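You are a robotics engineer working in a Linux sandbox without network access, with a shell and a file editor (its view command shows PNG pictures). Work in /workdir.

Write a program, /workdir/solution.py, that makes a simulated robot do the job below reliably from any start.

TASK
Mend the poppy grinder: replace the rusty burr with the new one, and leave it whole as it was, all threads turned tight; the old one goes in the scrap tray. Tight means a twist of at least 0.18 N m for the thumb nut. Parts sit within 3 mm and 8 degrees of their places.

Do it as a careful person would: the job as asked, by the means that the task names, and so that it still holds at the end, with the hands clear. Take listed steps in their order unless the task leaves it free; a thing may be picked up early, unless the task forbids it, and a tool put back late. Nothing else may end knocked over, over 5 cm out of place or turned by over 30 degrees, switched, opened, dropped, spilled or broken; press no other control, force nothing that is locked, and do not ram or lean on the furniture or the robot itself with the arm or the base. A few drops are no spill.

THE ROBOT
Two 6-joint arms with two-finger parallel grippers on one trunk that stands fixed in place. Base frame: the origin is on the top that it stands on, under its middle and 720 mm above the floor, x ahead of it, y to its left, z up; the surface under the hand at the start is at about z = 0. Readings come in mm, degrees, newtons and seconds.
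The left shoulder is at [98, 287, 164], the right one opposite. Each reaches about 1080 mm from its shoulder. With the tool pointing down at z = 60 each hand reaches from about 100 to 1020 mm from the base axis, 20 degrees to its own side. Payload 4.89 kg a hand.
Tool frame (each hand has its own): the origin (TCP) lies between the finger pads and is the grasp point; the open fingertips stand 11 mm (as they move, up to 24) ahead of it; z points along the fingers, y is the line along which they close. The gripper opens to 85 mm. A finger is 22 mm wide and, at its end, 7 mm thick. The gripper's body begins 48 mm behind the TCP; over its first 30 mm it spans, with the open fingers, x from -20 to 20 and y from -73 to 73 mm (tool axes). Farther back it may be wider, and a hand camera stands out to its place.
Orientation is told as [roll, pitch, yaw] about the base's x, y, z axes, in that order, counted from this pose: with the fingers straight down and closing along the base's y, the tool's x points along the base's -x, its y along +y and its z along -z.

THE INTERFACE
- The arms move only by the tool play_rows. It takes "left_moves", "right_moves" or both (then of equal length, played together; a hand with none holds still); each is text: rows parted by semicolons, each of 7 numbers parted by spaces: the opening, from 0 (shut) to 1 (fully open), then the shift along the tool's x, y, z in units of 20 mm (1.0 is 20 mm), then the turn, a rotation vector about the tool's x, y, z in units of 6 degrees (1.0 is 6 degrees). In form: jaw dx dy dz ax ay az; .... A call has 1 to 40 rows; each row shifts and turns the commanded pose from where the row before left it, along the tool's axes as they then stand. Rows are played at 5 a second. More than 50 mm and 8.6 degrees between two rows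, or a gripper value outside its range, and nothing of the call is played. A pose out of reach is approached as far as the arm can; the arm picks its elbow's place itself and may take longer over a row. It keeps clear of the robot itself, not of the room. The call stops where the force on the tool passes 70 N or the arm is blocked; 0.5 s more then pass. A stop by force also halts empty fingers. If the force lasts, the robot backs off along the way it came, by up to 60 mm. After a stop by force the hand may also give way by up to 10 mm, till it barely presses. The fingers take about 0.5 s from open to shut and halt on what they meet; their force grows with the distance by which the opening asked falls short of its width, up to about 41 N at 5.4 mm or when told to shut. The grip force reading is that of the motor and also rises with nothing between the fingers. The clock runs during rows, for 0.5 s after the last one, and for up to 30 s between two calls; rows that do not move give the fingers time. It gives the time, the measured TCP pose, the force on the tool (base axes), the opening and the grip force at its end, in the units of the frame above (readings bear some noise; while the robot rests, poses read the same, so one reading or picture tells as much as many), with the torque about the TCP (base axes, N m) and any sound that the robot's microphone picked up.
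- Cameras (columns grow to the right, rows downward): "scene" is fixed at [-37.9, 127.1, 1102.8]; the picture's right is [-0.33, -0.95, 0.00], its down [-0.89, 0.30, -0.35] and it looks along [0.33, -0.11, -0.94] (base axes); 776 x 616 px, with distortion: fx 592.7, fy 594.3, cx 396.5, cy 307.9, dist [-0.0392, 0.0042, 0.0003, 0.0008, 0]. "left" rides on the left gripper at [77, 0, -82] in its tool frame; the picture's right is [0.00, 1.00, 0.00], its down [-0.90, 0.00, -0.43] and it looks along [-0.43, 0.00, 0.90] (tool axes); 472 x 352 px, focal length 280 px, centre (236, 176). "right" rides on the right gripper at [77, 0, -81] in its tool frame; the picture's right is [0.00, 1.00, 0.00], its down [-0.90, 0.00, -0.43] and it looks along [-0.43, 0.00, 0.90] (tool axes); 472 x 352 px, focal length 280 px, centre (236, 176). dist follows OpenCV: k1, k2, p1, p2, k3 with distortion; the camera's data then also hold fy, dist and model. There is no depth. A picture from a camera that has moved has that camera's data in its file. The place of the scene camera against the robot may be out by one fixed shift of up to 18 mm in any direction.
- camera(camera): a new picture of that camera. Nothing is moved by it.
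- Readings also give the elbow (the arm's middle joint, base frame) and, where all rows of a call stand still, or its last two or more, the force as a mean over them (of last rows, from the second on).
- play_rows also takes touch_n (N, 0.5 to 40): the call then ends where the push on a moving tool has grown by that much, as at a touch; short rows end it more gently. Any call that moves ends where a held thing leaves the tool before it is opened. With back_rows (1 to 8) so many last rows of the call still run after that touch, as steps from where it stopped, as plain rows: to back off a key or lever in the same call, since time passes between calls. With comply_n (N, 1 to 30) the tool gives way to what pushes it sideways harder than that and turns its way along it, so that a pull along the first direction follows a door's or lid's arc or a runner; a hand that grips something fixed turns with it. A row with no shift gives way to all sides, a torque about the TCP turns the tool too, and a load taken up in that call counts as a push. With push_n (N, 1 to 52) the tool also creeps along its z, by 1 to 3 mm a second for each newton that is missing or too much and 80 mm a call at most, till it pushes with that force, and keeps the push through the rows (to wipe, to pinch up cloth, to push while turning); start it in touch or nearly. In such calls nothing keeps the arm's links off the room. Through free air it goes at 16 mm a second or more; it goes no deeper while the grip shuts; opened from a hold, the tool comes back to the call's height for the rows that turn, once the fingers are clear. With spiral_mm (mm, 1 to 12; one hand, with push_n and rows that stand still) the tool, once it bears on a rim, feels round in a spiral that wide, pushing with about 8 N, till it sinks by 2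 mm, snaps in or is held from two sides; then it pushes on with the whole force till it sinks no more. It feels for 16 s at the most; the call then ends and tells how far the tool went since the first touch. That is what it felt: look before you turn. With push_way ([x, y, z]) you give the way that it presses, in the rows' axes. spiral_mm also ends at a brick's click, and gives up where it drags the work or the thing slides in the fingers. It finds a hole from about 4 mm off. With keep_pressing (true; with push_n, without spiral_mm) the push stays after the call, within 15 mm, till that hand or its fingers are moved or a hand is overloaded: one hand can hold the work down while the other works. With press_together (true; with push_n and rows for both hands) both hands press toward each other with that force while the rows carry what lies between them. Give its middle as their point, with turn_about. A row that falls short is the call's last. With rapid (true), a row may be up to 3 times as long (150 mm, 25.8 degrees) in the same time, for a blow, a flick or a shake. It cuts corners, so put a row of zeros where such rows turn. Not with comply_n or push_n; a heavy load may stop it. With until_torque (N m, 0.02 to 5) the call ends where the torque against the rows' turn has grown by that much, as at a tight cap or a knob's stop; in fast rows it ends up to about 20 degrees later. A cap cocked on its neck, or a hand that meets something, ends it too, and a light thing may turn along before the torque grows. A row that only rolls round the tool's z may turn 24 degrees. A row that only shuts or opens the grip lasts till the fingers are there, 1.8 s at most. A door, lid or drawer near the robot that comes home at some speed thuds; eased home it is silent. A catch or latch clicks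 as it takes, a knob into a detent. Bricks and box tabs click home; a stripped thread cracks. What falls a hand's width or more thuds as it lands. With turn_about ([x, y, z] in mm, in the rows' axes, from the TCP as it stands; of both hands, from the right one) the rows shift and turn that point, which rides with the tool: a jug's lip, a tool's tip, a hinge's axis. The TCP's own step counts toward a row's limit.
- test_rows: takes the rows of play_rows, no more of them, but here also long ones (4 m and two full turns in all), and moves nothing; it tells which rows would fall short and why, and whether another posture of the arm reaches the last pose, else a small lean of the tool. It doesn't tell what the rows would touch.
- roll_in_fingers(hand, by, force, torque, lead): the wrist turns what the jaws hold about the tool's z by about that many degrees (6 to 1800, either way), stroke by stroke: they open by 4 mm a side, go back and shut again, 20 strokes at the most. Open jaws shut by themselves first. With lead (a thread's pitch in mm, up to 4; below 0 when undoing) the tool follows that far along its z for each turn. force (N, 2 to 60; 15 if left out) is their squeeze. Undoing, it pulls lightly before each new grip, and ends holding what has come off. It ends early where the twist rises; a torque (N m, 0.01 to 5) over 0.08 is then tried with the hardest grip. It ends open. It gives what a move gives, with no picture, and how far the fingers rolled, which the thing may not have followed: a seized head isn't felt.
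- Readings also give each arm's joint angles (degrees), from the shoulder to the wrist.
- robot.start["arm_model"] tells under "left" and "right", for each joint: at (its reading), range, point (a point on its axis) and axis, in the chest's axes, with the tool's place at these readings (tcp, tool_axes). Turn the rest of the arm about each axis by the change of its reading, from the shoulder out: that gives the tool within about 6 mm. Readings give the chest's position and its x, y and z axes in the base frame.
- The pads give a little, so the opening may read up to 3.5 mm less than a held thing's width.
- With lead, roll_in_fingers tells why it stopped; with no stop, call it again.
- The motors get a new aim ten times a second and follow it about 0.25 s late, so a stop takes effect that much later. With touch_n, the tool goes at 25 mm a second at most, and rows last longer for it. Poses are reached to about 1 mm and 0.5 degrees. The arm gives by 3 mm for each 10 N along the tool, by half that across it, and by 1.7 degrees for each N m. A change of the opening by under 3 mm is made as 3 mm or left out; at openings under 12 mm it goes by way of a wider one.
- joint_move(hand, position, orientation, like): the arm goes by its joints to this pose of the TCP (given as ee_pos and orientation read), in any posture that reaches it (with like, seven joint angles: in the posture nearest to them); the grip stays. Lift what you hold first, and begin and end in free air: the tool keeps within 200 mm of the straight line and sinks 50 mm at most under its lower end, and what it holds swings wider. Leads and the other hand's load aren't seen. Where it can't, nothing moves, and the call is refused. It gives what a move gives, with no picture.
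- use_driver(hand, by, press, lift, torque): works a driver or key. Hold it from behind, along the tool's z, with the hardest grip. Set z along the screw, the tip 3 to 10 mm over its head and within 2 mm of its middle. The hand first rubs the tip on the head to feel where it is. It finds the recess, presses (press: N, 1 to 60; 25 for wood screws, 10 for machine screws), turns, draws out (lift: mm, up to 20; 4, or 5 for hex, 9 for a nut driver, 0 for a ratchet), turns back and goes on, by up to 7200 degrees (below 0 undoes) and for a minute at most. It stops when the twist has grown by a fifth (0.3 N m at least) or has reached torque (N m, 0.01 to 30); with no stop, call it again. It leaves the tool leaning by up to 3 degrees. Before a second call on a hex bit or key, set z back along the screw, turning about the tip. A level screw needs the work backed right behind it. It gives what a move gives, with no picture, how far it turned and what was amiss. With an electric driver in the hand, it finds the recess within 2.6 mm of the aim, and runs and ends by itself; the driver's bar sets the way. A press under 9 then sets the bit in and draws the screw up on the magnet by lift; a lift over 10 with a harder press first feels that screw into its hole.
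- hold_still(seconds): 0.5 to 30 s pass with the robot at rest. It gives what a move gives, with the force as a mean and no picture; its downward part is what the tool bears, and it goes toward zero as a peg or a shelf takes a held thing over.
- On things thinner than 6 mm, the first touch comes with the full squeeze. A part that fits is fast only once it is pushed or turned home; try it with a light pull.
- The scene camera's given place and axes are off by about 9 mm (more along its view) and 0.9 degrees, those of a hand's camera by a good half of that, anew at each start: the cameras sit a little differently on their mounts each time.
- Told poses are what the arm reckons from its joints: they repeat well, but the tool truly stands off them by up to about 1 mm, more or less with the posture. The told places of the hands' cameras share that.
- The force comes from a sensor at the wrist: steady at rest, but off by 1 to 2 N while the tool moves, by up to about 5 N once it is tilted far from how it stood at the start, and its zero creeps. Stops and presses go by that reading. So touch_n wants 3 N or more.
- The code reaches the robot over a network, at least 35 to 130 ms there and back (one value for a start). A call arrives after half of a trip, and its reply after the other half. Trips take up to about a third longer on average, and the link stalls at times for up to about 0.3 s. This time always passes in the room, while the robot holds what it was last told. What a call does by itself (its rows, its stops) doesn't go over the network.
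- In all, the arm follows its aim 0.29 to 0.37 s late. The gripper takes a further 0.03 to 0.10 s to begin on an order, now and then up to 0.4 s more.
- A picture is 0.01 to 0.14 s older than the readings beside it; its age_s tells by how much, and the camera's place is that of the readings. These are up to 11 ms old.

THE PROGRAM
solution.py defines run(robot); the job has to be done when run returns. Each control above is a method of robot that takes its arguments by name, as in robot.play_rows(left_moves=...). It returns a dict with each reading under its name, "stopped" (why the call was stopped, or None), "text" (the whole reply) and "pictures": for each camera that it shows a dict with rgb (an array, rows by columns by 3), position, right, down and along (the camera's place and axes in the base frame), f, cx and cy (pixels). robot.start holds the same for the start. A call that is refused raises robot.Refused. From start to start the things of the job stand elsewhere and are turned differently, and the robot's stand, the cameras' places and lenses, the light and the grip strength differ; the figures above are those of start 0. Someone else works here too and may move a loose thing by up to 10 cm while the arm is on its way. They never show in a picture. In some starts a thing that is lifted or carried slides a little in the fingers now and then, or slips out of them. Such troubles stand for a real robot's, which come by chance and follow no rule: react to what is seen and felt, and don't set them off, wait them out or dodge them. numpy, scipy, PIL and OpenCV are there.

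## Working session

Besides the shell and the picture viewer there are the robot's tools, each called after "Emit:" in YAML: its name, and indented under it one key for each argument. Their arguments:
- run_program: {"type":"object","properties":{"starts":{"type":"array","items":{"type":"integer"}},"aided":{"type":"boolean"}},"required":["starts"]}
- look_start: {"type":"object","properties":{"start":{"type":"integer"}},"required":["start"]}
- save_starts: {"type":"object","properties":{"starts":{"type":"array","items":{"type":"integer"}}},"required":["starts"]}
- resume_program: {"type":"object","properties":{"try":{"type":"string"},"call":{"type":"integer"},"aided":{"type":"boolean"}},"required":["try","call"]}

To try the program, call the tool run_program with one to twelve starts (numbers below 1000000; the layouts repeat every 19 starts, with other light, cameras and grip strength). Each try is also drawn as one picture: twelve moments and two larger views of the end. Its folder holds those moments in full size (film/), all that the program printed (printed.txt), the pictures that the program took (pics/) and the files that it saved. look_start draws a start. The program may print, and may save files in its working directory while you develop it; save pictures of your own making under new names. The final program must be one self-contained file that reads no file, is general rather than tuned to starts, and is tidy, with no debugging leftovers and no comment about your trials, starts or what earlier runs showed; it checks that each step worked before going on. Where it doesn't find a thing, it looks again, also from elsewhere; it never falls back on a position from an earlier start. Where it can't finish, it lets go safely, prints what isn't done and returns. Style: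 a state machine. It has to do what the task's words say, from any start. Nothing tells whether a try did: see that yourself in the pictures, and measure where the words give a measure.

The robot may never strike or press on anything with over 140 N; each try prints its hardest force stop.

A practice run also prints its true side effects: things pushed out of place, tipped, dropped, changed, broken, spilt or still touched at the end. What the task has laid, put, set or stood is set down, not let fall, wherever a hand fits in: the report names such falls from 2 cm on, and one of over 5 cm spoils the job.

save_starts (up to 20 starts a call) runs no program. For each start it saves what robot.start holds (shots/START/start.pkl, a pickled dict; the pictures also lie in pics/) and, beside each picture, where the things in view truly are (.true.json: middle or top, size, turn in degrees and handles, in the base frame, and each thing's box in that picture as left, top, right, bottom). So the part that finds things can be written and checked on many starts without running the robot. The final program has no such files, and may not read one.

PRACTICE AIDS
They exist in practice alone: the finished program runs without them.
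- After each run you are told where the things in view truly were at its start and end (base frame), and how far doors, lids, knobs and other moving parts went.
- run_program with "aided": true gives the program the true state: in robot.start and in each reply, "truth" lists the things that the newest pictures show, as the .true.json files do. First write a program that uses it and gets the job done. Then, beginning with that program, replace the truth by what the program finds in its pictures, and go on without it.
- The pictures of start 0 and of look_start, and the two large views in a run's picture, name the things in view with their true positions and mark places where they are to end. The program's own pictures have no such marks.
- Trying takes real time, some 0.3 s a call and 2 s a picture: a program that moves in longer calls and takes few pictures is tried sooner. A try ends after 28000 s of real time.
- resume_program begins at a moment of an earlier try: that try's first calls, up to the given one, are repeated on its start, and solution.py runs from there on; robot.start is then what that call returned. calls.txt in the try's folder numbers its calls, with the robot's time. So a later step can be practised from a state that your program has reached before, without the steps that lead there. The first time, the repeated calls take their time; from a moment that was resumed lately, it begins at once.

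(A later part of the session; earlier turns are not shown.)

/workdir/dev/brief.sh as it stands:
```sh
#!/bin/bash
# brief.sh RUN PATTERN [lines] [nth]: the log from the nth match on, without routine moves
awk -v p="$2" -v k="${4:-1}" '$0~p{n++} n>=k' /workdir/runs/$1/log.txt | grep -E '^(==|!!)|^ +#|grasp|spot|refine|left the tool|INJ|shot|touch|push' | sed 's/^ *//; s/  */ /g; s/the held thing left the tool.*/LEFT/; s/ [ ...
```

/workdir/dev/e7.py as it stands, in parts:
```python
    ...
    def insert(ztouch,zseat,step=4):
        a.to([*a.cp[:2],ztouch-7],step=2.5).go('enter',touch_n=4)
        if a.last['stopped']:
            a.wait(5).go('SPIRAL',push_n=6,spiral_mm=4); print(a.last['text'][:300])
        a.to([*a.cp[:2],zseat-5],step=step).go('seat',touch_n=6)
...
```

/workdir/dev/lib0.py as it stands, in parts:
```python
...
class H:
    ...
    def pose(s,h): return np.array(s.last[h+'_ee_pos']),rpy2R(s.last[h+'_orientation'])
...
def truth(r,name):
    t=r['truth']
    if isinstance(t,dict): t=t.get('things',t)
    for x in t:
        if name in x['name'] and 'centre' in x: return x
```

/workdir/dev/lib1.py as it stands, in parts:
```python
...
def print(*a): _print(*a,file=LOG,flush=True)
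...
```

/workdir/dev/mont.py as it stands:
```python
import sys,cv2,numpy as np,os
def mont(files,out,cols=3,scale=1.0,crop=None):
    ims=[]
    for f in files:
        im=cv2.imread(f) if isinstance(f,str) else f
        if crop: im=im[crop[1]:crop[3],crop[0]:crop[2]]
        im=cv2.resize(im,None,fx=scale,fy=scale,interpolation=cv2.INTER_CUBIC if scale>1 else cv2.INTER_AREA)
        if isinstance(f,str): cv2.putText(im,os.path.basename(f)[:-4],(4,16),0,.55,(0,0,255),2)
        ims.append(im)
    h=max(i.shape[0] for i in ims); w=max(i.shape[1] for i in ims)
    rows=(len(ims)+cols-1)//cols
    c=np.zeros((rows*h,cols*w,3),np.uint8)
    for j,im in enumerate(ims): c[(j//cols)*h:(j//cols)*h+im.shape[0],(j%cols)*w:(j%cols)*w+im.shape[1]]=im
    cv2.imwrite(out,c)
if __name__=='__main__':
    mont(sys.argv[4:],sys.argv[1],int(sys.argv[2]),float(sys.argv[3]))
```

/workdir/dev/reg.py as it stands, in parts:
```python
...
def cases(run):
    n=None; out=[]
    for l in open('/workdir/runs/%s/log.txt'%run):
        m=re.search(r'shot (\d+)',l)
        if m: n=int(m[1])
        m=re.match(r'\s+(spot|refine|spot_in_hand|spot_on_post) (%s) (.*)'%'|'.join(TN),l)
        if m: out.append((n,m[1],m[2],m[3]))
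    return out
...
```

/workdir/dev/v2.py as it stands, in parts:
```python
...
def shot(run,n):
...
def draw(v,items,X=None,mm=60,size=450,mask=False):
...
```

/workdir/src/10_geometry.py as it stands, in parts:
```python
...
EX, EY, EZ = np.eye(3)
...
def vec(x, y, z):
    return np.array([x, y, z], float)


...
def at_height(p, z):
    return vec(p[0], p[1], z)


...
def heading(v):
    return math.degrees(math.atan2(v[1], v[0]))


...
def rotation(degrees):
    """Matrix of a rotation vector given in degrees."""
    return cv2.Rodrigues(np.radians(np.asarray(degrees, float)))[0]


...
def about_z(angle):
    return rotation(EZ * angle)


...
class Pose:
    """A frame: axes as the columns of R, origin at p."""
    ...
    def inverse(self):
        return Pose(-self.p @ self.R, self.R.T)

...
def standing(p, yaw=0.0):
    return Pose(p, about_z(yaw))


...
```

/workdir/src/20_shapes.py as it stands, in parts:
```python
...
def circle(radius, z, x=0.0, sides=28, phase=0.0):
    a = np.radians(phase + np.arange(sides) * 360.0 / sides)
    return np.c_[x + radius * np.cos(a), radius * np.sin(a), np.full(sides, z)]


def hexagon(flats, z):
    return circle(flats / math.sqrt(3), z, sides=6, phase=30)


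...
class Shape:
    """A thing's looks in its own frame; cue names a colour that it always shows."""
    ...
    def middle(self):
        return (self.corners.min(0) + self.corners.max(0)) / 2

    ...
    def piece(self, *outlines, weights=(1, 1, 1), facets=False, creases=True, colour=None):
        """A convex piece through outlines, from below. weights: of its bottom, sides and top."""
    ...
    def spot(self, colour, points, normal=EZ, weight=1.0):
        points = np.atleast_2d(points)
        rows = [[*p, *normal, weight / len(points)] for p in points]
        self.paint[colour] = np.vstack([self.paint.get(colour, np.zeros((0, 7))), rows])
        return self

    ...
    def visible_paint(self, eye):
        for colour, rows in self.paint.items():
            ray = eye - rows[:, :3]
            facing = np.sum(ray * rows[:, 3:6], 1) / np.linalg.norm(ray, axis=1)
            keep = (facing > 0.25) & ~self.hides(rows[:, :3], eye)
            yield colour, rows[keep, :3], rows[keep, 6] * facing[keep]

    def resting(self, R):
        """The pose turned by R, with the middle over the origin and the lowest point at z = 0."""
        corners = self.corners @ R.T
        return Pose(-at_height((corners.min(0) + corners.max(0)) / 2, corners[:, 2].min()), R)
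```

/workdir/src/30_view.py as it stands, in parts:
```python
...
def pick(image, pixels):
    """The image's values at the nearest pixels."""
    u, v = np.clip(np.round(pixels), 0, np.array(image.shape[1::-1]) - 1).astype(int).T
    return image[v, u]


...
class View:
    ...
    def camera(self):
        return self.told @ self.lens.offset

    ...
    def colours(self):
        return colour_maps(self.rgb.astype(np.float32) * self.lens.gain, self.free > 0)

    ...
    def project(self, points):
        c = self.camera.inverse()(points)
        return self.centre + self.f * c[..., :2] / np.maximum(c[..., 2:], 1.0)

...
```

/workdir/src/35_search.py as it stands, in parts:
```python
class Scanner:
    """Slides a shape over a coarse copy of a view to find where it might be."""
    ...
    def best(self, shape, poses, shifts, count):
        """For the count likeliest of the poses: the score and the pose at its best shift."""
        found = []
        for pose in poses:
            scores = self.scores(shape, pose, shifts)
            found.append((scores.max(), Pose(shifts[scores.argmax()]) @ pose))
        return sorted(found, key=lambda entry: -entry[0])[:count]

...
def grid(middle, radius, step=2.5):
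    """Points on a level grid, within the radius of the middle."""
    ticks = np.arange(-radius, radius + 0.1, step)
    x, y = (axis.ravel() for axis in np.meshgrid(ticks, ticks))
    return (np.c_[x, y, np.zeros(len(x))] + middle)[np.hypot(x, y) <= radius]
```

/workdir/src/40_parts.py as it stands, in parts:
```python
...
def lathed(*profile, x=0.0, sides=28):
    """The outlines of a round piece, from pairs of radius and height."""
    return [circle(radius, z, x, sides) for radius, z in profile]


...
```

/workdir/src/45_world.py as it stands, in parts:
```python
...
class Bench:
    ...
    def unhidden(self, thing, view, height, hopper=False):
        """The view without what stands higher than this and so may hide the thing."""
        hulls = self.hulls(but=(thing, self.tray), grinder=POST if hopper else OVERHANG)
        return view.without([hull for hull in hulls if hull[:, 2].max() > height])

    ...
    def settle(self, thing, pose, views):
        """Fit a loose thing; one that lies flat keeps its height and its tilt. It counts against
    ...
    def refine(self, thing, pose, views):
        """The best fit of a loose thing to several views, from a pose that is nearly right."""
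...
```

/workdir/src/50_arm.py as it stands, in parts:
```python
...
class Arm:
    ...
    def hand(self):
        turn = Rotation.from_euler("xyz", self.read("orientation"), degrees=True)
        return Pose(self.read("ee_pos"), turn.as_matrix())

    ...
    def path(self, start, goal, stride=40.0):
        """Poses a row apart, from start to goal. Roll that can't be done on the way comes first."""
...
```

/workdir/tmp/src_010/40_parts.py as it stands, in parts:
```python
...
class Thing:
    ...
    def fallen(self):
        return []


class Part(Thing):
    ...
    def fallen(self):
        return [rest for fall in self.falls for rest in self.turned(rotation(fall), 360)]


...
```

```bash
cd /workdir && sed -n 285,400p runs/013_start119/log.txt | grep -v ' r[0-9]' | cut -c1-150
```

```text
        # new 427.0 -31.0 42.0 yaw 89.0 tilt 105 [16.0, 68.0]
182   shot 57
       spot_in_hand new burr 450.0 -30.7 49.2 yaw -150.7 tilt 105.6 s 0.66 e 0.73 c 0.67 v 0.56 err -0.7 0.6 0.5 dyaw 0.3 0.1s
== put_aside new burr
        # new 273.0 222.0 55.0 yaw 90.0 tilt 105 [29.0, 81.0]
184   shot 58
       spot_in_hand new burr 296.2 222.2 62.4 yaw -150.1 tilt 105.7 s 0.69 e 0.78 c 0.67 v 0.56 err -0.4 0.3 0.7 dyaw -0.1 0.1s
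        # new 272.0 222.0 27.0 yaw 90.0 tilt 105 [1.0, 53.0]
189   shot 59
       spot new burr 276.6 203.8 34.4 yaw 57.0 tilt 105.0 s 0.57 e 0.32 c 1.00 v 1.00 err 17.5 1.7 1.1 dyaw 27.0 0.8s
191   shot 60
       spot new burr 277.1 203.8 34.4 yaw 57.7 tilt 105.0 s 0.57 e 0.32 c 1.00 v 1.00 err 17.8 1.8 1.1 dyaw 27.7 0.8s
193   shot 61
       spot new burr 269.1 201.8 34.4 yaw 52.5 tilt 105.0 s 0.60 e 0.36 c 1.00 v 1.00 err 11.5 -1.3 1.1 dyaw 22.5 1.1s
195   shot 62
       spot new burr 273.4 197.4 34.4 yaw 56.0 tilt 105.0 s 0.56 e 0.30 c 1.00 v 1.00 err 14.7 -5.0 1.1 dyaw 26.0 0.7s
197   shot 63
       spot new burr 259.2 70.9 87.0 yaw 74.4 tilt 133.2 s 0.53 e 0.40 c 1.00 v 0.88 err -8.3 -133.8 43.2 dyaw -15.6 1.9s
199   shot 64
       spot new burr 245.0 96.9 119.7 yaw -140.1 tilt 151.9 s 0.48 e 0.20 c 1.00 v 0.86 err -35.8 -132.6 71.1 dyaw 9.9 0.6s
201   shot 65
       spot new burr 266.0 203.6 34.4 yaw 50.9 tilt 105.0 s 0.60 e 0.36 c 1.00 v 1.00 err 8.9 -0.0 1.1 dyaw 20.9 1.0s
203   shot 66
       spot new burr 277.5 199.5 34.4 yaw 71.5 tilt 105.0 s 0.56 e 0.29 c 1.00 v 1.00 err 13.0 0.0 1.1 dyaw -18.5 0.6s
205   shot 67
       spot new burr 278.6 201.9 34.4 yaw 73.0 tilt 105.0 s 0.59 e 0.35 c 1.00 v 1.00 err 13.5 2.6 1.1 dyaw -17.0 0.9s
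207   shot 68
       spot new burr 269.2 204.0 34.4 yaw 56.3 tilt 105.0 s 0.57 e 0.31 c 1.00 v 1.00 err 10.4 1.7 1.1 dyaw 26.3 0.6s
209   shot 69
       spot new burr 270.9 192.6 34.4 yaw 60.7 tilt 105.0 s 0.60 e 0.36 c 1.00 v 1.00 err 10.5 -8.8 1.1 dyaw -29.3 0.9s
211   shot 70
       spot new burr 271.8 201.6 34.4 yaw 70.8 tilt 105.0 s 0.56 e 0.30 c 1.00 v 1.00 err 7.6 2.0 1.1 dyaw -19.2 0.6s
213   shot 71
       spot new burr 303.0 6.2 46.9 yaw 72.5 tilt 105.0 s 0.52 e 0.23 c 1.00 v 1.00 err 38.1 -193.2 13.6 dyaw -17.5 1.0s
215   shot 72
       spot new burr 287.2 1.7 46.9 yaw 53.9 tilt 105.0 s 0.46 e 0.22 c 0.86 v 1.00 err 29.2 -201.1 13.6 dyaw 23.9 0.6s
217   shot 73
       spot new burr 108.6 395.9 22.4 yaw 70.1 tilt 105.0 s 0.61 e 0.40 c 0.97 v 1.00 err -155.3 196.2 -10.9 dyaw -19.9 0.9s
!! PUT_ASIDE: the arm fell short of its aim
== recover new burr
== fetch new burr
221   shot 74
       spot new burr 275.0 199.8 34.4 yaw 70.3 tilt 105.0 s 0.57 e 0.31 c 1.00 v 1.00 err 11.0 0.1 1.1 dyaw -19.7 0.7s
223   shot 75
       spot new burr 255.8 203.9 34.4 yaw 36.6 tilt 105.0 s 0.61 e 0.38 c 1.00 v 1.00 err 2.9 -3.9 1.1 dyaw 6.6 1.0s
225   shot 76
       spot new burr 271.1 199.0 34.4 yaw 59.0 tilt 105.0 s 0.56 e 0.31 c 1.00 v 1.00 err 11.4 -2.7 1.1 dyaw 29.0 0.6s
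227   shot 77
       spot new burr 260.6 73.0 80.2 yaw 71.5 tilt 103.1 s 0.54 e 0.33 c 1.00 v 0.86 err -3.3 -126.5 47.7 dyaw -18.5 1.9s
229   shot 78
       spot new burr 255.7 78.5 102.6 yaw -26.2 tilt 133.3 s 0.49 e 0.25 c 1.00 v 0.91 err -0.8 -152.3 58.7 dyaw 3.8 0.6s
231   shot 79
       spot new burr 266.7 203.8 34.4 yaw 53.8 tilt 105.0 s 0.57 e 0.32 c 1.00 v 1.00 err 8.7 1.0 1.1 dyaw 23.8 1.0s
233   shot 80
       spot new burr 272.9 201.3 34.4 yaw 57.6 tilt 105.0 s 0.59 e 0.34 c 1.00 v 1.00 err 13.6 -0.7 1.1 dyaw 27.6 0.6s
235   shot 81
       spot new burr 277.8 202.3 34.4 yaw 72.4 tilt 105.0 s 0.59 e 0.36 c 1.00 v 1.00 err 13.0 2.9 1.1 dyaw -17.6 1.0s
237   shot 82
       spot new burr 271.1 200.9 34.4 yaw 56.3 tilt 105.0 s 0.56 e 0.30 c 1.00 v 1.00 err 12.3 -1.3 1.1 dyaw 26.3 0.6s
239   shot 83
       spot new burr 270.0 192.8 34.4 yaw 65.4 tilt 105.0 s 0.60 e 0.36 c 1.00 v 1.00 err 7.9 -7.6 1.1 dyaw -24.6 0.9s
241   shot 84
       spot new burr 263.3 203.4 34.4 yaw 51.8 tilt 105.0 s 0.56 e 0.30 c 1.00 v 1.00 err 6.0 0.1 1.1 dyaw 21.8 0.6s
243   shot 85
       spot new burr 450.4 165.5 37.3 yaw 68.5 tilt 105.0 s 0.54 e 0.27 c 1.00 v 0.87 err 187.1 -34.4 4.0 dyaw -21.5 1.0s
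245   shot 86
       spot new burr 458.1 170.6 37.3 yaw 70.7 tilt 105.0 s 0.54 e 0.27 c 1.00 v 0.91 err 193.9 -29.0 4.0 dyaw -19.3 0.7s
247   shot 87
       spot new burr 108.0 395.0 22.4 yaw 69.0 tilt 105.0 s 0.64 e 0.44 c 1.00 v 1.00 err -155.5 195.1 -10.9 dyaw -21.0 1.0s
!! FETCH: the arm fell short of its aim
== recover new burr
== fetch new burr
251   shot 88
       spot new burr 273.4 200.8 34.4 yaw 69.0 tilt 105.0 s 0.60 e 0.37 c 1.00 v 1.00 err 9.9 0.9 1.1 dyaw -21.0 0.6s
```

```bash
cd /workdir && cat dev/v2.py; sed -n 205,290p runs/013_start119/log.txt | grep -v ' r[0-9]' | cut -c1-150
```

```text
"""Helpers for the v_NNN.pkl shots of the dev wrapper."""
import sys,glob,pickle; sys.path.insert(0,'/workdir/dev')
from mont import mont
for f in sorted(glob.glob('/workdir/src/[0-9]*.py')): exec(compile(open(f).read(),f,'exec'))
def P(t): return None if t is None else Pose(t[0],t[1])
def shot(run,n):
    d=pickle.load(open('/workdir/runs/%s/v_%03d.pkl'%(run,n),'rb'))
    pic=dict(d['pic']); pic['rgb']=cv2.imdecode(pic['rgb'],1)
    b=Bench(); b.lens.offset=P(d['lens'][0]); b.lens.gain=d['lens'][1]; b.grinder=P(d['grinder']); b.board=P(d.get('board') or d['grinder'])
    for t,p in zip(b.things,d['poses']):
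        if p is not None: t.note(P(p))
    h=P(d['hand']); v=View(pic,h,[h(c) for c in finger_boxes(d['gap'])],b.lens); v.d=d
    v.truth={t['name']:t for t in d['truth'] or [] if 'centre' in t}
    return b,v
def draw(v,items,X=None,mm=60,size=450,mask=False):
    rgb=v.rgb[:,:,::-1].copy()
    if mask: rgb[v.free==0]=rgb[v.free==0]//2+np.array([90,0,0],np.uint8)
    if X is None: k=size/472; u=np.array([236,176.]); W,H=size,int(size*352/472)
    else: X=np.array(X,float); u=v.project(X); k=size/2/(mm*v.scale(X)); W=H=size
    M=np.array([[k,0,W/2-k*u[0]],[0,k,H/2-k*u[1]]]); im=cv2.warpAffine(rgb,M,(W,H),flags=cv2.INTER_CUBIC)
    for sh,po in items:
        _,px,_,_=v.outline(sh,po)
        if len(px)==0: continue
        for p,ok in zip(px,v.shows(px)):
            q=M@np.append(p,1); cv2.circle(im,tuple(np.round(q*16).astype(int)),16,(0,255,0) if ok else (0,0,255),-1,cv2.LINE_AA,4)
    return im
!! MOUNT: injected slip
== recover new burr
== take_stock new burr
        # new 278.0 213.0 27.0 yaw -11.0 tilt 105 [1.0, 53.0]
130   shot 37
132   shot 38
134   shot 39
       spot_on_post new burr 269.9 87.1 74.4 yaw -88.5 tilt 0.1 s 0.39 e 0.11 c 1.00 v 1.00 err -8.1 -125.8 72.0 dyaw -17.5 0.1s
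136   shot 40
       spot_on_post new burr 269.9 86.9 79.0 yaw -123.6 tilt 0.3 s 0.42 e 0.16 c 1.00 v 1.00 err -8.0 -126.2 76.5 dyaw 7.4 0.1s
138   shot 41
       spot new burr 249.7 136.0 48.0 yaw 15.8 tilt 105.0 s 0.48 e 0.32 c 0.85 v 0.58 err -5.5 -70.5 14.7 dyaw 26.8 0.8s
140   shot 42
       spot new burr 272.2 190.0 34.4 yaw 77.5 tilt 105.0 s 0.76 e 0.63 c 1.00 v 1.00 err -0.7 0.2 1.1 dyaw 28.5 1.1s
142   shot 43
       spot new burr 256.1 212.5 34.4 yaw -27.8 tilt 105.0 s 0.58 e 0.33 c 1.00 v 1.00 err -1.0 -11.6 1.1 dyaw -16.8 0.6s
144   shot 44
       spot new burr 220.5 70.3 48.0 yaw 67.8 tilt 105.0 s 0.53 e 0.37 c 1.00 v 0.46 err -48.5 -120.7 14.7 dyaw 18.8 1.9s
146   shot 45
       spot new burr 226.7 68.9 127.1 yaw -37.3 tilt 168.5 s 0.52 e 0.26 c 1.00 v 0.98 err -47.2 -146.8 76.0 dyaw -26.3 0.9s
148   shot 46
       spot new burr 273.0 189.5 34.4 yaw 79.1 tilt 105.0 s 0.78 e 0.67 c 1.00 v 1.00 err -0.6 -0.2 1.1 dyaw -29.9 0.8s
150   shot 47
       spot new burr 272.8 189.3 34.4 yaw 79.1 tilt 105.0 s 0.71 e 0.55 c 1.00 v 1.00 err -0.8 -0.4 1.1 dyaw -29.9 0.6s
152   shot 48
       refine new burr 272.6 189.9 34.4 yaw 109.1 tilt 105.0 s 0.78 e 0.66 c 1.00 v 1.00 err -0.9 0.2 1.0 dyaw 0.1 0.3s
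154   shot 49
       spot scrap tray 450.1 230.2 12.0 yaw 86.0 tilt 0.0 s 0.89 e 0.83 c 0.98 v 1.00 err 0.1 0.2 0.0 dyaw 0.0 0.1s
== fetch new burr
156   shot 50
       spot new burr 272.1 189.8 34.4 yaw 78.7 tilt 105.0 s 0.78 e 0.66 c 1.00 v 1.00 err -1.2 0.1 1.1 dyaw 29.7 0.1s
158   shot 51
       refine new burr 272.7 189.7 34.4 yaw 109.2 tilt 105.0 s 0.77 e 0.65 c 1.00 v 1.00 err -0.9 0.0 1.0 dyaw 0.2 0.4s
       grasp new burr w 24 lean 0->0 cost 70 spare 20 aside 0.0 0.0 0.0
        # new 278.0 213.0 42.0 yaw -12.0 tilt 105 [16.0, 68.0]
164   shot 52
       spot_in_hand new burr 272.4 188.4 49.3 yaw 108.8 tilt 104.5 s 0.66 e 0.43 c 1.00 v 0.83 err -1.0 -1.2 1.1 dyaw 0.8 0.0s
== put_aside new burr
        # new 427.0 -31.0 54.0 yaw 89.0 tilt 105 [28.0, 81.0]
166   shot 53
       spot_in_hand new burr 452.0 -30.6 61.7 yaw -150.2 tilt 104.7 s 0.65 e 0.42 c 1.00 v 0.84 err 1.2 0.6 1.5 dyaw 0.8 0.0s
        # new 427.0 -31.0 27.0 yaw 89.0 tilt 105 [1.0, 53.0]
171   shot 54
       spot new burr 451.3 -30.7 34.4 yaw 179.3 tilt 105.0 s 0.71 e 0.56 c 1.00 v 1.00 err 0.6 0.6 1.1 dyaw -29.7 0.7s
== fetch new burr
173   shot 55
       spot new burr 451.2 -30.9 34.4 yaw 179.5 tilt 105.0 s 0.72 e 0.57 c 1.00 v 1.00 err 0.5 0.3 1.1 dyaw -29.5 0.6s
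175   shot 56
       refine new burr 450.8 -31.0 34.4 yaw -150.6 tilt 105.0 s 0.56 e 0.63 c 0.50 v 1.00 err 0.1 0.2 1.0 dyaw 0.4 0.4s
       grasp new burr w 24 lean 0->0 cost 70 spare 20 aside 0.0 0.0 0.0
        # new 427.0 -31.0 42.0 yaw 89.0 tilt 105 [16.0, 68.0]
182   shot 57
```

```bash
cd /workdir && cat dev/mont.py; cat > tmp/a1.py <<'E'
import sys; sys.path.insert(0,'dev')
from v2 import *
ims=[]
for n in (59,60,61,66):
    b,v=shot('013_start119',n)
    t=v.truth['new burr']; print(t, v.hand.p, v.hand.yaw)
    ims.append(draw(v,[],None,size=600))
cv2.imwrite('tmp/o.png',np.vstack([np.hstack(ims[:2]),np.hstack(ims[2:])]))
print(b.board.p,b.board.yaw,[(t.name,t.last_place) for t in b.things])
E
python3 tmp/a1.py
```

```text
import sys,cv2,numpy as np,os
def mont(files,out,cols=3,scale=1.0,crop=None):
    ims=[]
    for f in files:
        im=cv2.imread(f) if isinstance(f,str) else f
        if crop: im=im[crop[1]:crop[3],crop[0]:crop[2]]
        im=cv2.resize(im,None,fx=scale,fy=scale,interpolation=cv2.INTER_CUBIC if scale>1 else cv2.INTER_AREA)
        if isinstance(f,str): cv2.putText(im,os.path.basename(f)[:-4],(4,16),0,.55,(0,0,255),2)
        ims.append(im)
    h=max(i.shape[0] for i in ims); w=max(i.shape[1] for i in ims)
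    rows=(len(ims)+cols-1)//cols
    c=np.zeros((rows*h,cols*w,3),np.uint8)
    for j,im in enumerate(ims): c[(j//cols)*h:(j//cols)*h+im.shape[0],(j%cols)*w:(j%cols)*w+im.shape[1]]=im
    cv2.imwrite(out,c)
if __name__=='__main__':
    mont(sys.argv[4:],sys.argv[1],int(sys.argv[2]),float(sys.argv[3]))
{'name': 'new burr', 'centre': [272.0, 222.0, 27.0], 'size': [43.0, 41.0, 49.0], 'yaw': 90.0, 'tilt': 105, 'foot_top_z': [1.0, 53.0]} [272.6 222.2 113.8] -0.19991273349309532
{'name': 'new burr', 'centre': [272.0, 222.0, 27.0], 'size': [43.0, 41.0, 49.0], 'yaw': 90.0, 'tilt': 105, 'foot_top_z': [1.0, 53.0]} [272.5 222.2 113.7] -0.19991273349309532
{'name': 'new burr', 'centre': [272.0, 222.0, 27.0], 'size': [43.0, 41.0, 49.0], 'yaw': 90.0, 'tilt': 105, 'foot_top_z': [1.0, 53.0]} [227.3 142.  299.4] 60.499825466853274
{'name': 'new burr', 'centre': [272.0, 222.0, 27.0], 'size': [43.0, 41.0, 49.0], 'yaw': 90.0, 'tilt': 105, 'foot_top_z': [1.0, 53.0]} [281.4 221.5 113.5] 64.40026180005236
[269.87994072  87.0758497    0.        ] -93.97561062408668 [('scrap tray', array([450.14717434, 230.1578376 ,  23.00206173])), ('rusty burr', array([450.75231424, 228.61191298,  40.54992794])), ('new burr', None), ('crank', array([406.91215921,  17.84629657,  31.00061466])), ('collar', array([454.7328418 , 113.2032654 ,  18.30002316])), ('thumb nut', array([405.76186043,  76.11305029,  20.1001936 ]))]
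```

View /workdir/tmp/o.png

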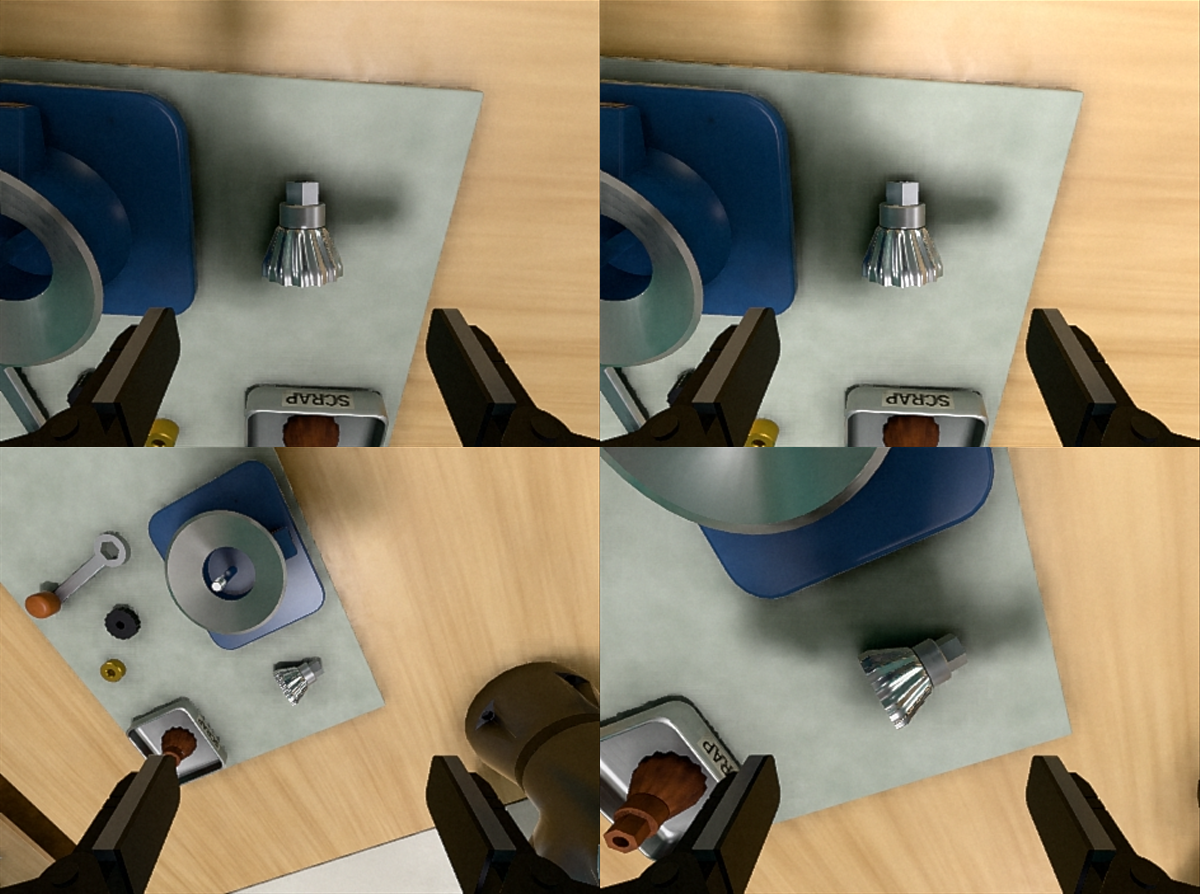

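```bash
cd /workdir && cat > tmp/a2.py <<'E'
import sys; sys.path.insert(0,'dev')
from v2 import *
ims=[]
for n in (59,61,66):
    b,v=shot('013_start119',n); th=b.new_burr
    R=about_z(180)@rotation(EY*105)
    tp=Pose((272,222,12))@th.shape.resting(R)
    for roll in (0,30):
        s=b.settle(th,tp@standing((0,0,0),roll),[v]); print(n,roll,s.pose.p,s.support,s.score)
    mid=vec(272,222,0)
    sc=Scanner(b.unhidden(th,v,0),mid+25*EZ)
    pts=grid(mid,25)+12*EZ
    res=sc.best(th.shape,[Pose(pts.mean(0))@r for r in th.fallen()],pts-pts.mean(0),8)
    print([(round(float(a),2),round(heading(p.axis))) for a,p in res])
    f=b.spot(th,v,mid,25)
    ims.append(np.vstack([draw(v,[(th.shape,s.pose)],(272,222,27),50,400,True),draw(v,[(th.shape,f.pose)],(272,222,27),50,400)]))
cv2.imwrite('tmp/o.png',np.hstack(ims))
E
python3 tmp/a2.py
```

```text
59 0 [295.77968616 222.1768582   34.41506234] Support(edges=np.float64(0.5835494284041772), colour=np.float64(0.0), in_view=np.float64(1.0)) 0.3301296570425063
59 30 [295.78961706 222.05555311  34.35588572] Support(edges=np.float64(0.6913116738698996), colour=np.float64(0.0), in_view=np.float64(1.0)) 0.3947870043219397
[(0.63, -12), (0.63, 55), (0.63, 73), (0.61, -48), (0.61, 0), (0.61, 18), (0.61, 37), (0.6, -30)]
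61 0 [296.46774312 221.25027778  34.41511637] Support(edges=np.float64(0.5809383623863169), colour=np.float64(0.0), in_view=np.float64(1.0)) 0.3285630174317901
61 30 [296.41636747 221.49988314  34.35566204] Support(edges=np.float64(0.6323525733244502), colour=np.float64(0.0), in_view=np.float64(1.0)) 0.35941154399467007
[(0.64, 55), (0.63, 37), (0.62, 73), (0.59, 92), (0.58, 18), (0.55, 128), (0.55, 0), (0.53, 110)]
66 0 [295.79847345 221.45835382  34.41506873] Support(edges=np.float64(0.5633344046481638), colour=np.float64(0.0), in_view=np.float64(1.0)) 0.3180006427888982
66 30 [295.8210527  221.48978786  34.35558592] Support(edges=np.float64(0.6949497170464363), colour=np.float64(0.0), in_view=np.float64(1.0)) 0.39696983022786175
[(0.67, 73), (0.66, 55), (0.62, 92), (0.62, 37), (0.56, 110), (0.55, 18), (0.54, 128), (0.52, 0)]
```

View /workdir/tmp/o.png

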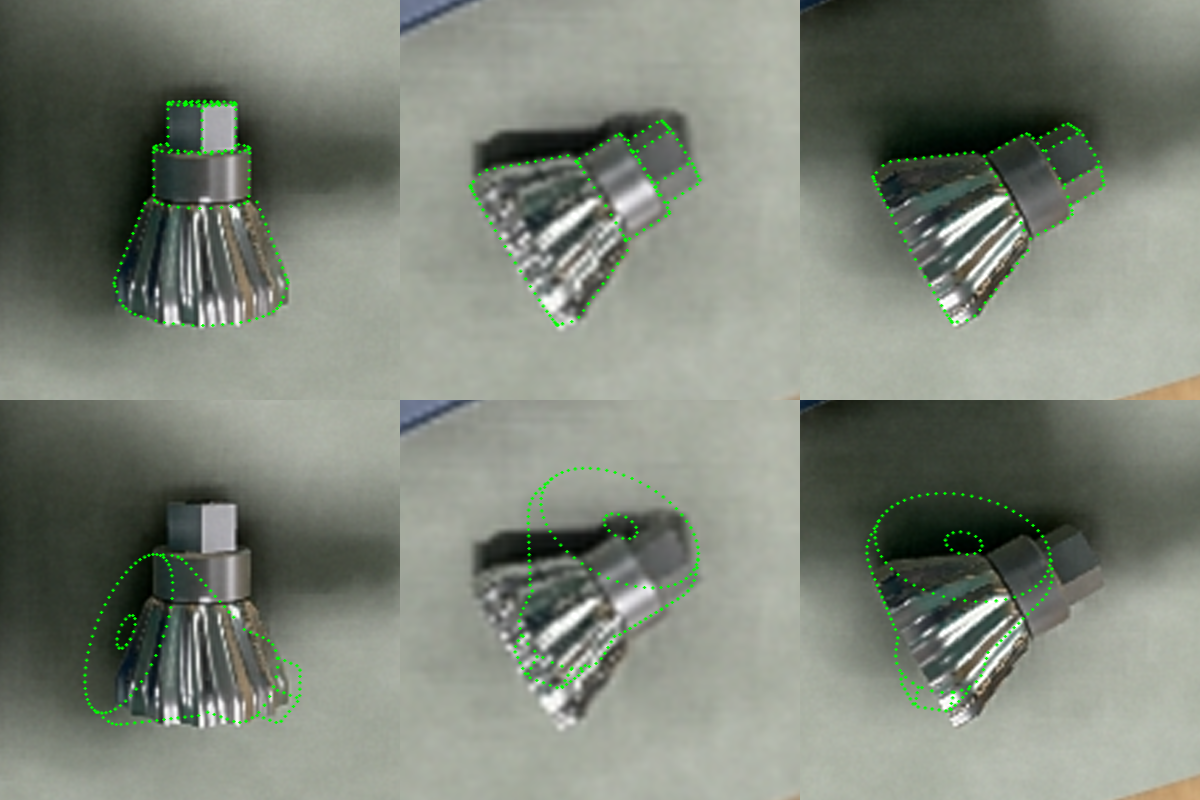

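```bash
cd /workdir && cat dev/reg.py; ls runs/012_start100 | head -8; ls runs/011_start1 | head -8; cat dev/mock.py | head -120
```

```text
"""Replay the close looks of logged runs against the present (or an older) source."""
import sys,re,glob,pickle,time,os
SRC=os.environ.get('SRC','src')
code=open('/workdir/dev/v2.py').read().replace('/workdir/src/','/workdir/%s/'%SRC); exec(code)
TN={'thumb nut':'thumb nut','collar':'thrust collar','crank':'poppy grinder crank','rusty burr':'rusty burr','new burr':'new burr','scrap tray':'scrap tray'}
def cases(run):
    n=None; out=[]
    for l in open('/workdir/runs/%s/log.txt'%run):
        m=re.search(r'shot (\d+)',l)
        if m: n=int(m[1])
        m=re.match(r'\s+(spot|refine|spot_in_hand|spot_on_post) (%s) (.*)'%'|'.join(TN),l)
        if m: out.append((n,m[1],m[2],m[3]))
    return out
def line(t,f,tr):
    if f is None: return 'None',99,0
    e=t.middle(f.pose)-tr['centre']; dt=f.pose.tilt-tr['tilt']
    if t.name=='collar': dt=f.pose.slant-min(tr['tilt'],180-tr['tilt'])
    return 'err %s tilt %.0f/%d s %.2f e %.2f c %.2f v %.2f'%(np.round(e,1),f.pose.tilt,tr['tilt'],f.score,*f.support),np.linalg.norm(e),dt
if __name__=='__main__':
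    stats={}; seen=set()
    for run in sorted(os.path.basename(d) for p in sys.argv[1:] for d in glob.glob('/workdir/runs/'+p)):
        if not os.path.exists('/workdir/runs/%s/v_001.pkl'%run): continue
        for n,kind,name,rest in cases(run):
            if kind!='refine': continue
            b,v2=shot(run,n); _,v1=shot(run,n-1); t={t.name:t for t in b.things}[name]
            tr,tr1=v2.truth.get(TN[name]),v1.truth.get(TN[name])
            if not tr or not tr1 or apart(tr['centre'],tr1['centre'])>2: continue
            key=(run,name,tuple(np.round(np.array(tr['centre'])/3)))
            if key in seen: continue
            seen.add(key); t.pose=None; t0=time.process_time()
            f=b.spot(t,v1,np.array(tr['centre'])+[6,-5,0],25); s1,e1,_=line(t,f,tr)
            g=b.refine(t,f.pose,[v1,v2]) if f else None; s2,e2,dt=line(t,g,tr)
            ok=credible(f) and credible(g) and e2<2.6 and abs(dt)<4
            stats.setdefault(name,[]).append((ok,e2,g.support.edges if g else 0,g.score if g else 0,time.process_time()-t0))
            if not ok or os.environ.get('ALL') or (tr['tilt']>30 and not os.environ.get('BAD')): print('OK ' if ok else 'BAD',run[:3],run[9:],n,name,'|',s1,'|',s2)
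    for k,a in stats.items(): a=np.array(a,float); print(k,len(a),'ok %d'%a[:,0].sum(),'median err %.2f edges %.2f score %.2f min %.2f cpu %.1f'%(*np.median(a[:,1:4],0),a[:,3].min(),a[:,4].mean()))
calls.txt
film.png
log.txt
printed.txt
solution.py
v_001.pkl
v_002.pkl
v_003.pkl
calls.txt
film.png
printed.txt
solution.py
"""Kinematic stand-in for the robot and the vision, to shake out the logic offline."""
import sys,glob,pickle,time
for f in sorted(glob.glob('/workdir/src/[0-9]*.py')): exec(compile(open(f).read(),f,'exec'))
class Mock:
    class Refused(Exception): pass
    def __init__(s,k,post,g,tray,new,tilt=0):
        s.start=pickle.load(open(f'/workdir/shots/{k}/start.pkl','rb')); s.r=dict(s.start); s.t=0; s.calls=0; s.shots=0
        s.hand={h:Arm(s,h).hand for h in('left','right')}; s.gap=85.; s.G=standing((*post,0),g); s.held=None
        s.P={'rusty burr':s.G@Pose((0,0,39)),'crank':s.G@Pose((0,0,77)),'collar':s.G@Pose((0,0,89)),'thumb nut':s.G@Pose((0,0,102)),
             'scrap tray':s.G@Pose((*tray,12)),'new burr':s.G@Pose((*new,12 if not tilt else 3),rotation(EY*-tilt)@about_z(17))}
        s.thread=102.; s.b=Bench(); s.b.board=s.b.grinder=s.G; s.T={t.name:t for t in s.b.things}; s.torque=0; s.maxtw=0; s.hook=None
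    def camera(s,camera):
        s.shots+=1; h=s.hand['right']; return {'pictures':{'right':dict(rgb=np.zeros((36,48,3),np.uint8),f=28.,cx=24,cy=18,position=h(CAMERA),right=h.R[:,1]*-1,down=h.R@[-.9,0,-.43],along=h.R@[.43,0,-.9])}}
    def roll_in_fingers(s,**k): s.t+=14; return s.read('the twist at the wrist rose to the torque asked for')
    def read(s,stop):
        r=dict(s.r,stopped=stop,t=s.t)
        for h,p in s.hand.items():
            lag=0
            if h=='right' and s.held=='thumb nut' and s.thread: lag=(p@s.hold).p[2]-s.thread
            r[h+'_ee_pos']=p.p-lag*EZ; r[h+'_orientation']=Rotation.from_matrix(p.R).as_euler('xyz',degrees=True)
        r['right_finger_gap']=s.gap; r['right_wrist_torque']=[0,0,s.torque]; return r
    def play_rows(s,touch_n=0,until_torque=0,push_n=0,spiral_mm=0,**k):
        (key,text),=k.items(); h=key[:-6]; rows=[np.array(r.split(),float) for r in text.split(';')]; assert 1<=len(rows)<=40; s.calls+=1; s.t+=.5
        for r in rows:
            d=r[1:4]*20; w=r[4:]*6; s.t+=.2
            assert np.linalg.norm(d)<=50 and (np.linalg.norm(w)<=8.6 or (np.abs(w[:2]).max()<1e-4 and np.linalg.norm(d)<1e-3 and abs(w[2])<=24)),r
            old=s.hand[h]; s.hand[h]=H=old@Pose(FINGERS_DOWN@d,rotation(FINGERS_DOWN@w))
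            if h=='left': continue
            a=Arm(s,h); s.maxtw=max(s.maxtw,abs(a.twist(H)))
            if r[0]>0:
                if s.held and not (s.held=='thumb nut' and s.thread):
                    P=s.P[s.held]
                    if P.tilt<10: s.P[s.held]=standing(P.p,P.yaw)
                s.gap=r[0]*85; s.held=None; s.torque=0
            elif not s.held and s.gap>0:
                s.gap=0
                for n,P in sorted(s.P.items(),key=lambda e:-e[1].p[2]):
                    T=s.T[n]
                    if n=='scrap tray': continue
                    if np.linalg.norm(P((0,0,T.grip))-H.p)<5 and H.tilt<4: s.held,s.gap=n,T.width
                    elif np.linalg.norm(P(T.handle)-H((0,0,-15)))<7: s.held,s.gap=n,T.girth
                    if s.held: s.hold=H.inverse()@P; break
            if s.held=='thumb nut' and s.thread:
                s.thread-=PITCH*w[2]/360; s.P[s.held]=Pose(at_height(s.G.p,s.thread)); s.torque=max(0,102-s.thread)*1.2
                if s.thread>109.4 and w[2]<0: s.thread=None; s.hold=H.inverse()@s.P[s.held]
                if until_torque and s.torque>until_torque: return s.read('torque')
            elif s.held:
                T=s.T[s.held]; P=s.P[s.held]=H@s.hold; on=apart(P.p,s.G.p)<2
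                s.b.tray.pose=s.P['scrap tray']
                under=(T.seat+(7.4 if T.name=='thumb nut' else 0))-P.p[2] if on else s.b.ground(T.middle(P),T)-P(T.shape.corners)[:,2].min()
                if touch_n and under>0 and H.p[2]<old.p[2]: s.hand[h]=raised(H,under); s.P[s.held]=raised(P,under); return s.read('touch')
                if on and T.name=='thumb nut' and under>.5 and w[2]>0: s.thread=109.4
                if s.hook and s.hook(s): s.held=None; s.gap=0; return s.read('the held thing left the tool')
        return s.read(None)
def install(m):
    S=lambda p:Sighting(p,Support(1,1,1),1,1)
    Bench.spot_grinder=lambda b,*a:S(m.G); Bench.learn_colour_cast=lambda b,v:None
    Bench.spot=lambda b,t,v,mid,r:S(m.P[t.name]) if apart(t.middle(m.P[t.name]),mid)<r else None
    Bench.refine=lambda b,t,p,v:S(m.P[t.name]); Bench.spot_in_hand=lambda b,t,v,e:S(m.P[t.name])
    Bench.spot_on_post=lambda b,t,v,y:S(m.P[t.name]) if apart(m.P[t.name].p,m.G.p)<3 else None
    View.support=lambda v,s,p:Support(1,1,1); globals()['calibrate']=lambda s,p,v,l:p
def go(m,verbose=False):
    install(m); j=Job(m); t0=time.time()
    if verbose:
        for st in State:
            if st.name in('END','CHOOSE'): continue
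            def wrapit(f,n):
                def g(): r=f(); print('%.0f'%m.t,n,j.part and j.part.name,m.hand['right'].p.round(),round(m.hand['right'].yaw),round(m.hand['right'].tilt), (j.part and m.G.inverse()(m.P[j.part.name].p).round())); return r
                return g
            setattr(j,st.name.lower(),wrapit(getattr(j,st.name.lower()),st.name))
    j.run(); print('  t %.0f calls %d shots %d twist %.0f cpu %.1f'%(m.t,m.calls,m.shots,m.maxtw,time.time()-t0),{n:m.G.inverse()(P.p).round().tolist() for n,P in m.P.items() if n!='scrap tray'},round(m.P['crank'].yaw-m.G.yaw))
if __name__=='__main__':
    go(Mock(0,(240,40),-94,(-125,158),(-238,71),22),True)
    go(Mock(10,(293,156),-90,(-155,170),(-171,63)))
    go(Mock(14,(159,36),-93,(-219,106),(-146,-35)))
    go(Mock(17,(264,61),-96,(-218,118),(131,-43)))
```

```bash
cd /workdir && cat > tmp/a3.py <<'E'
import sys,re; sys.path.insert(0,'dev')
from reg import *
rows=[]
for run in sorted(os.path.basename(d) for p in ('012_*','013_*') for d in glob.glob('runs/'+p)):
    k=0
    for n,kind,name,rest in cases(run):
        if name!='new burr' or kind!='refine' or 'err' not in rest: continue
        k+=1
        if k>3: break
        b,v2=shot(run,n); _,v1=shot(run,n-1); t=b.new_burr
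        if t.pose is None: continue
        g=b.refine(t,t.pose,[v1,v2]); tr=v2.truth.get('new burr')
        if not tr or np.linalg.norm(t.middle(g.pose)-tr['centre'])>3: continue
        out=[]
        for v in (v1,v2):
            sh=Shape(2).piece(*lathed((20.5, 0), (22, 4.5), (13.6, 25.5)),colour='red').piece(*lathed((11.8, 25.5), (11.8, 38.3)),colour='steel').piece(hexagon(16.1, 38.3), hexagon(16.1, 49.1),colour='blue')
            for c,pts,w in sh.visible_paint(g.pose.inverse()(v.camera.p)):
                out.append(w@pick(v.colours['steel'],v.project(g.pose(pts)))/(w.sum()+1e-9) if w.sum() else np.nan)
            ring=circle(45,12)+at_height(g.pose.p,0); out.append(pick(v.colours['steel'],v.project(ring)).mean())
        print(run,n,round(g.pose.tilt),np.round(out,2)); rows.append(out)
print(np.nanmean(rows,0))
E
python3 tmp/a3.py
```

```text
012_start100 26 0 [0.   0.   0.   0.   0.   0.    nan 0.01]
012_start100 29 0 [0.   0.   0.3  0.04 0.   0.   0.   0.01]
012_start101 21 0 [0.   0.    nan 0.   0.   0.   0.11 0.  ]
012_start102 25 0 [0.   0.   0.88 0.02 0.   0.   0.   0.01]
012_start103 21 0 [0.   0.   0.96 0.   0.   0.   0.53 0.  ]
012_start103 26 0 [0. 0. 1. 0. 0. 0. 0. 0.]
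012_start106 23 0 [ 0.  0. nan  0.  0.  0.  0.  0.]
012_start106 32 0 [0.   0.01 0.   0.06 0.17 0.    nan 0.14]
012_start107 21 23 [0.   0.   0.   0.04 0.   0.   0.2  0.  ]
012_start107 27 0 [0.   0.   0.84 0.01 0.   0.    nan 0.02]
012_start108 21 0 [0.   0.   0.   0.   0.   0.   0.47 0.  ]
012_start109 24 0 [0. 0. 0. 0. 0. 0. 1. 0.]
012_start111 24 0 [0.   0.   0.54 0.01 0.   0.   1.   0.01]
012_start111 29 0 [0. 0. 0. 0. 0. 0. 1. 0.]
013_start112 68 0 [0.   0.   0.   0.01 0.   0.   0.   0.01]
013_start112 75 0 [0.   0.   1.   0.   0.   0.   0.   0.01]
013_start112 77 0 [0.   0.   0.   0.   0.   0.    nan 0.01]
013_start113 57 0 [0.   0.   1.   0.   0.   0.   0.64 0.04]
013_start113 66 0 [ 0.  0. nan  0.  0.  0.  0.  0.]
013_start113 71 0 [0.   0.   1.   0.01 0.   0.   0.7  0.  ]
013_start115 62 0 [0.   0.   0.   0.03 0.   0.    nan 0.01]
013_start116 70 0 [0.   0.    nan 0.01 0.   0.   0.62 0.  ]
013_start117 44 0 [0.   0.    nan 0.01 0.   0.   0.   0.01]
013_start118 55 22 [0.   0.   0.   0.07 0.   0.   0.56 0.  ]
013_start118 64 105 [0.07 0.38 0.   0.   0.   0.06 0.   0.  ]
013_start118 66 105 [0.   0.19 0.   0.01 0.   0.4  0.   0.  ]
013_start119 35 0 [0.   0.   0.34 0.01 0.   0.   1.   0.01]
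013_start119 48 105 [0.01 0.45 1.   0.05 0.15 0.47 1.   0.04]
013_start119 51 105 [0.11 0.41 1.   0.04 0.   0.42 0.9  0.02]
013_start121 87 0 [0. 0. 1. 0. 0. 0. 0. 0.]
013_start121 94 0 [ 0.  0. nan  0.  0.  0.  0.  0.]
013_start121 103 0 [0.   0.   0.   0.   0.   0.   0.88 0.  ]
013_start122 38 0 [0.   0.   0.81 0.   0.   0.   1.   0.  ]
013_start122 47 0 [0. 0. 1. 0. 0. 0. 1. 0.]
013_start122 50 0 [0. 0. 1. 0. 0. 0. 1. 0.]
013_start123 23 0 [0.   0.   0.   0.02 0.   0.   1.   0.01]
[0.00552913 0.0403088  0.45555052 0.01249128 0.00890821 0.03760916
 0.47139826 0.01068323]
```

```bash
cd /workdir && grep -n '^!!\|INJ' runs/013_start114/log.txt | head -8; dev/brief.sh 013_start114 INJ 34 1; grep -n -B6 -m1 'met something' runs/013_start114/log.txt | cut -c1-150
```

```text
56:   INJECTED hopper
57:!! PUT_ASIDE: injected slip
130:!! TAKE_OFF: the fingers met something on their way to the crank
148:!! TAKE_OFF: the fingers met something on their way to the crank
167:!! TAKE_OFF: the fingers met something on their way to the crank
186:!! TAKE_OFF: the fingers met something on their way to the crank
205:!! TAKE_OFF: the fingers met something on their way to the crank
224:!! TAKE_OFF: the fingers met something on their way to the crank
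INJECTED hopper
!! PUT_ASIDE: injected slip
== recover thumb nut
== take_stock thumb nut
# nut 262.0 37.0 80.0 yaw -142.0 tilt 99 [60.0, 100.0]
[11] spot_on_post thumb nut 239.4 39.9 102.8 yaw -93.8 tilt 0.3 s 0.15 e 0.21 c 0.04 v 1.00 err -22.6 3.0 30.9
[12] spot_on_post thumb nut 239.2 38.9 101.1 yaw -93.8 tilt 0.4 s 0.36 e 0.26 c 0.51 v 1.00 err -22.8 1.9 29.2
[13] spot thumb nut 254.8 38.8 82.2 yaw -20.6 tilt 98.0 s 0.70 e 0.61 c 1.00 v 0.85 err 0.3 -1.0 1.1
[14] refine thumb nut 254.9 38.9 82.2 yaw -21.3 tilt 97.8 s 0.68 e 0.56 c 1.00 v 0.74 err 0.4 -1.0 1.1
[15] spot scrap tray 406.7 152.8 12.0 yaw 100.9 tilt 0.0 s 0.74 e 0.87 c 0.54 v 1.00 err 0.7 -1.2 0.0 dyaw -0.1
== fetch thumb nut
[16] spot thumb nut 276.6 32.0 90.2 yaw 158.2 tilt 133.3 s 0.56 e 0.37 c 1.00 v 0.90 err 9.1 -2.9 4.6
[17] spot thumb nut 225.8 -4.5 41.6 yaw -128.7 tilt 90.0 s 0.54 e 0.27 c 1.00 v 0.95 err -41.3 -47.8 -38.4
[18] spot thumb nut 211.6 9.3 41.6 yaw -142.1 tilt 90.0 s 0.55 e 0.29 c 1.00 v 1.00 err -56.8 -32.7 -38.4
[19] spot thumb nut 254.8 39.6 81.4 yaw -18.8 tilt 101.2 s 0.67 e 0.61 c 0.93 v 0.67 err 0.4 0.0 -0.2
[20] spot thumb nut 256.1 40.3 80.1 yaw -20.1 tilt 98.4 s 0.67 e 0.57 c 1.00 v 0.82 err 1.6 0.6 -1.1
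[21] refine thumb nut 273.8 32.8 78.3 yaw -19.9 tilt 81.1 s 0.62 e 0.53 c 0.91 v 0.75 err 4.3 -1.5 -0.4
== take_off collar
67 147.6 r7 240.3 40.8 117.0 | -0.1 -0.2 86.0 | F -0.1 0.0 5.1 | Tz 0.02 | g 44.1 touch_n=7 
# crank 237.0 -3.0 93.0 yaw -93.0 tilt 6 [68.0, 117.0]
# collar 240.0 39.0 127.0 yaw -90.0 tilt 2 [120.0, 134.0]
[22] spot_in_hand collar 239.7 40.7 118.5 yaw -94.0 tilt 4.0 s 0.79 e 0.73 c 0.99 v 0.84 err -0.3 1.3 -2.2
== put_aside collar
# collar 375.0 29.0 49.0 yaw -116.0 tilt 2 [42.0, 56.0]
[23] spot_in_hand collar 375.7 30.3 40.9 yaw -120.1 tilt 4.1 s 0.83 e 0.72 c 1.00 v 0.80 err 0.6 0.9 -1.8
74 156.4 r8 375.7 30.0 40.4 | 0.2 0.0 59.9 | F -0.2 0.0 0.2 | Tz 0.01 | g 24.1 touch_n=4 the force on the tool changed by as much 
# collar 375.0 29.0 19.0 yaw -116.0 tilt 0 [12.0, 25.0]
[24] spot collar 375.1 28.4 12.0 yaw 0.0 tilt 0.0 s 0.79 e 0.70 c 0.94 v 1.00 err 0.1 -0.6 -0.7
== take_off crank
[25] spot_on_post crank 239.6 39.3 79.4 yaw -93.4 tilt 4.4 s 0.80 e 0.67 c 1.00 v 0.89 err 0.0 0.3 2.2 dyaw -0.4
82 166.2 r7 239.8 39.8 115.2 | -0.6 0.1 86.6 | F 0.1 0.2 1.9 | Tz 0.02 | g 50.4 touch_n=7 the force on the tool changed by as much 
!! TAKE_OFF: the fingers met something on their way to the crank
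== recover crank
== take_stock crank
124- 78 161.8 r8  238.5 39.5 159.6 | -0.5 0.1 86.1 | F 0.3 -0.1 -0.2 | Tz 0.0 | g 50.4    
125- 79   shot 25
126-       spot_on_post crank 239.6 39.3 79.4 yaw -93.4 tilt 4.4 s 0.80 e 0.67 c 1.00 v 0.89 err 0.0 0.3 2.2 dyaw -0.4 0.1s
127- 80 163.3 r3  239.0 39.5 136.5 | -0.4 0.1 86.6 | F 0.0 -0.1 0.2 | Tz 0.01 | g 50.4    
128- 81 164.5 r3  239.2 39.7 132.3 | -0.4 0.1 86.6 | F 0.4 0.3 0.4 | Tz 0.0 | g 50.4    
129- 82 166.2 r7  239.8 39.8 115.2 | -0.6 0.1 86.6 | F 0.1 0.2 1.9 | Tz 0.02 | g 50.4 touch_n=7 the force on the tool changed by as much  
130:!! TAKE_OFF: the fingers met something on their way to the crank
```

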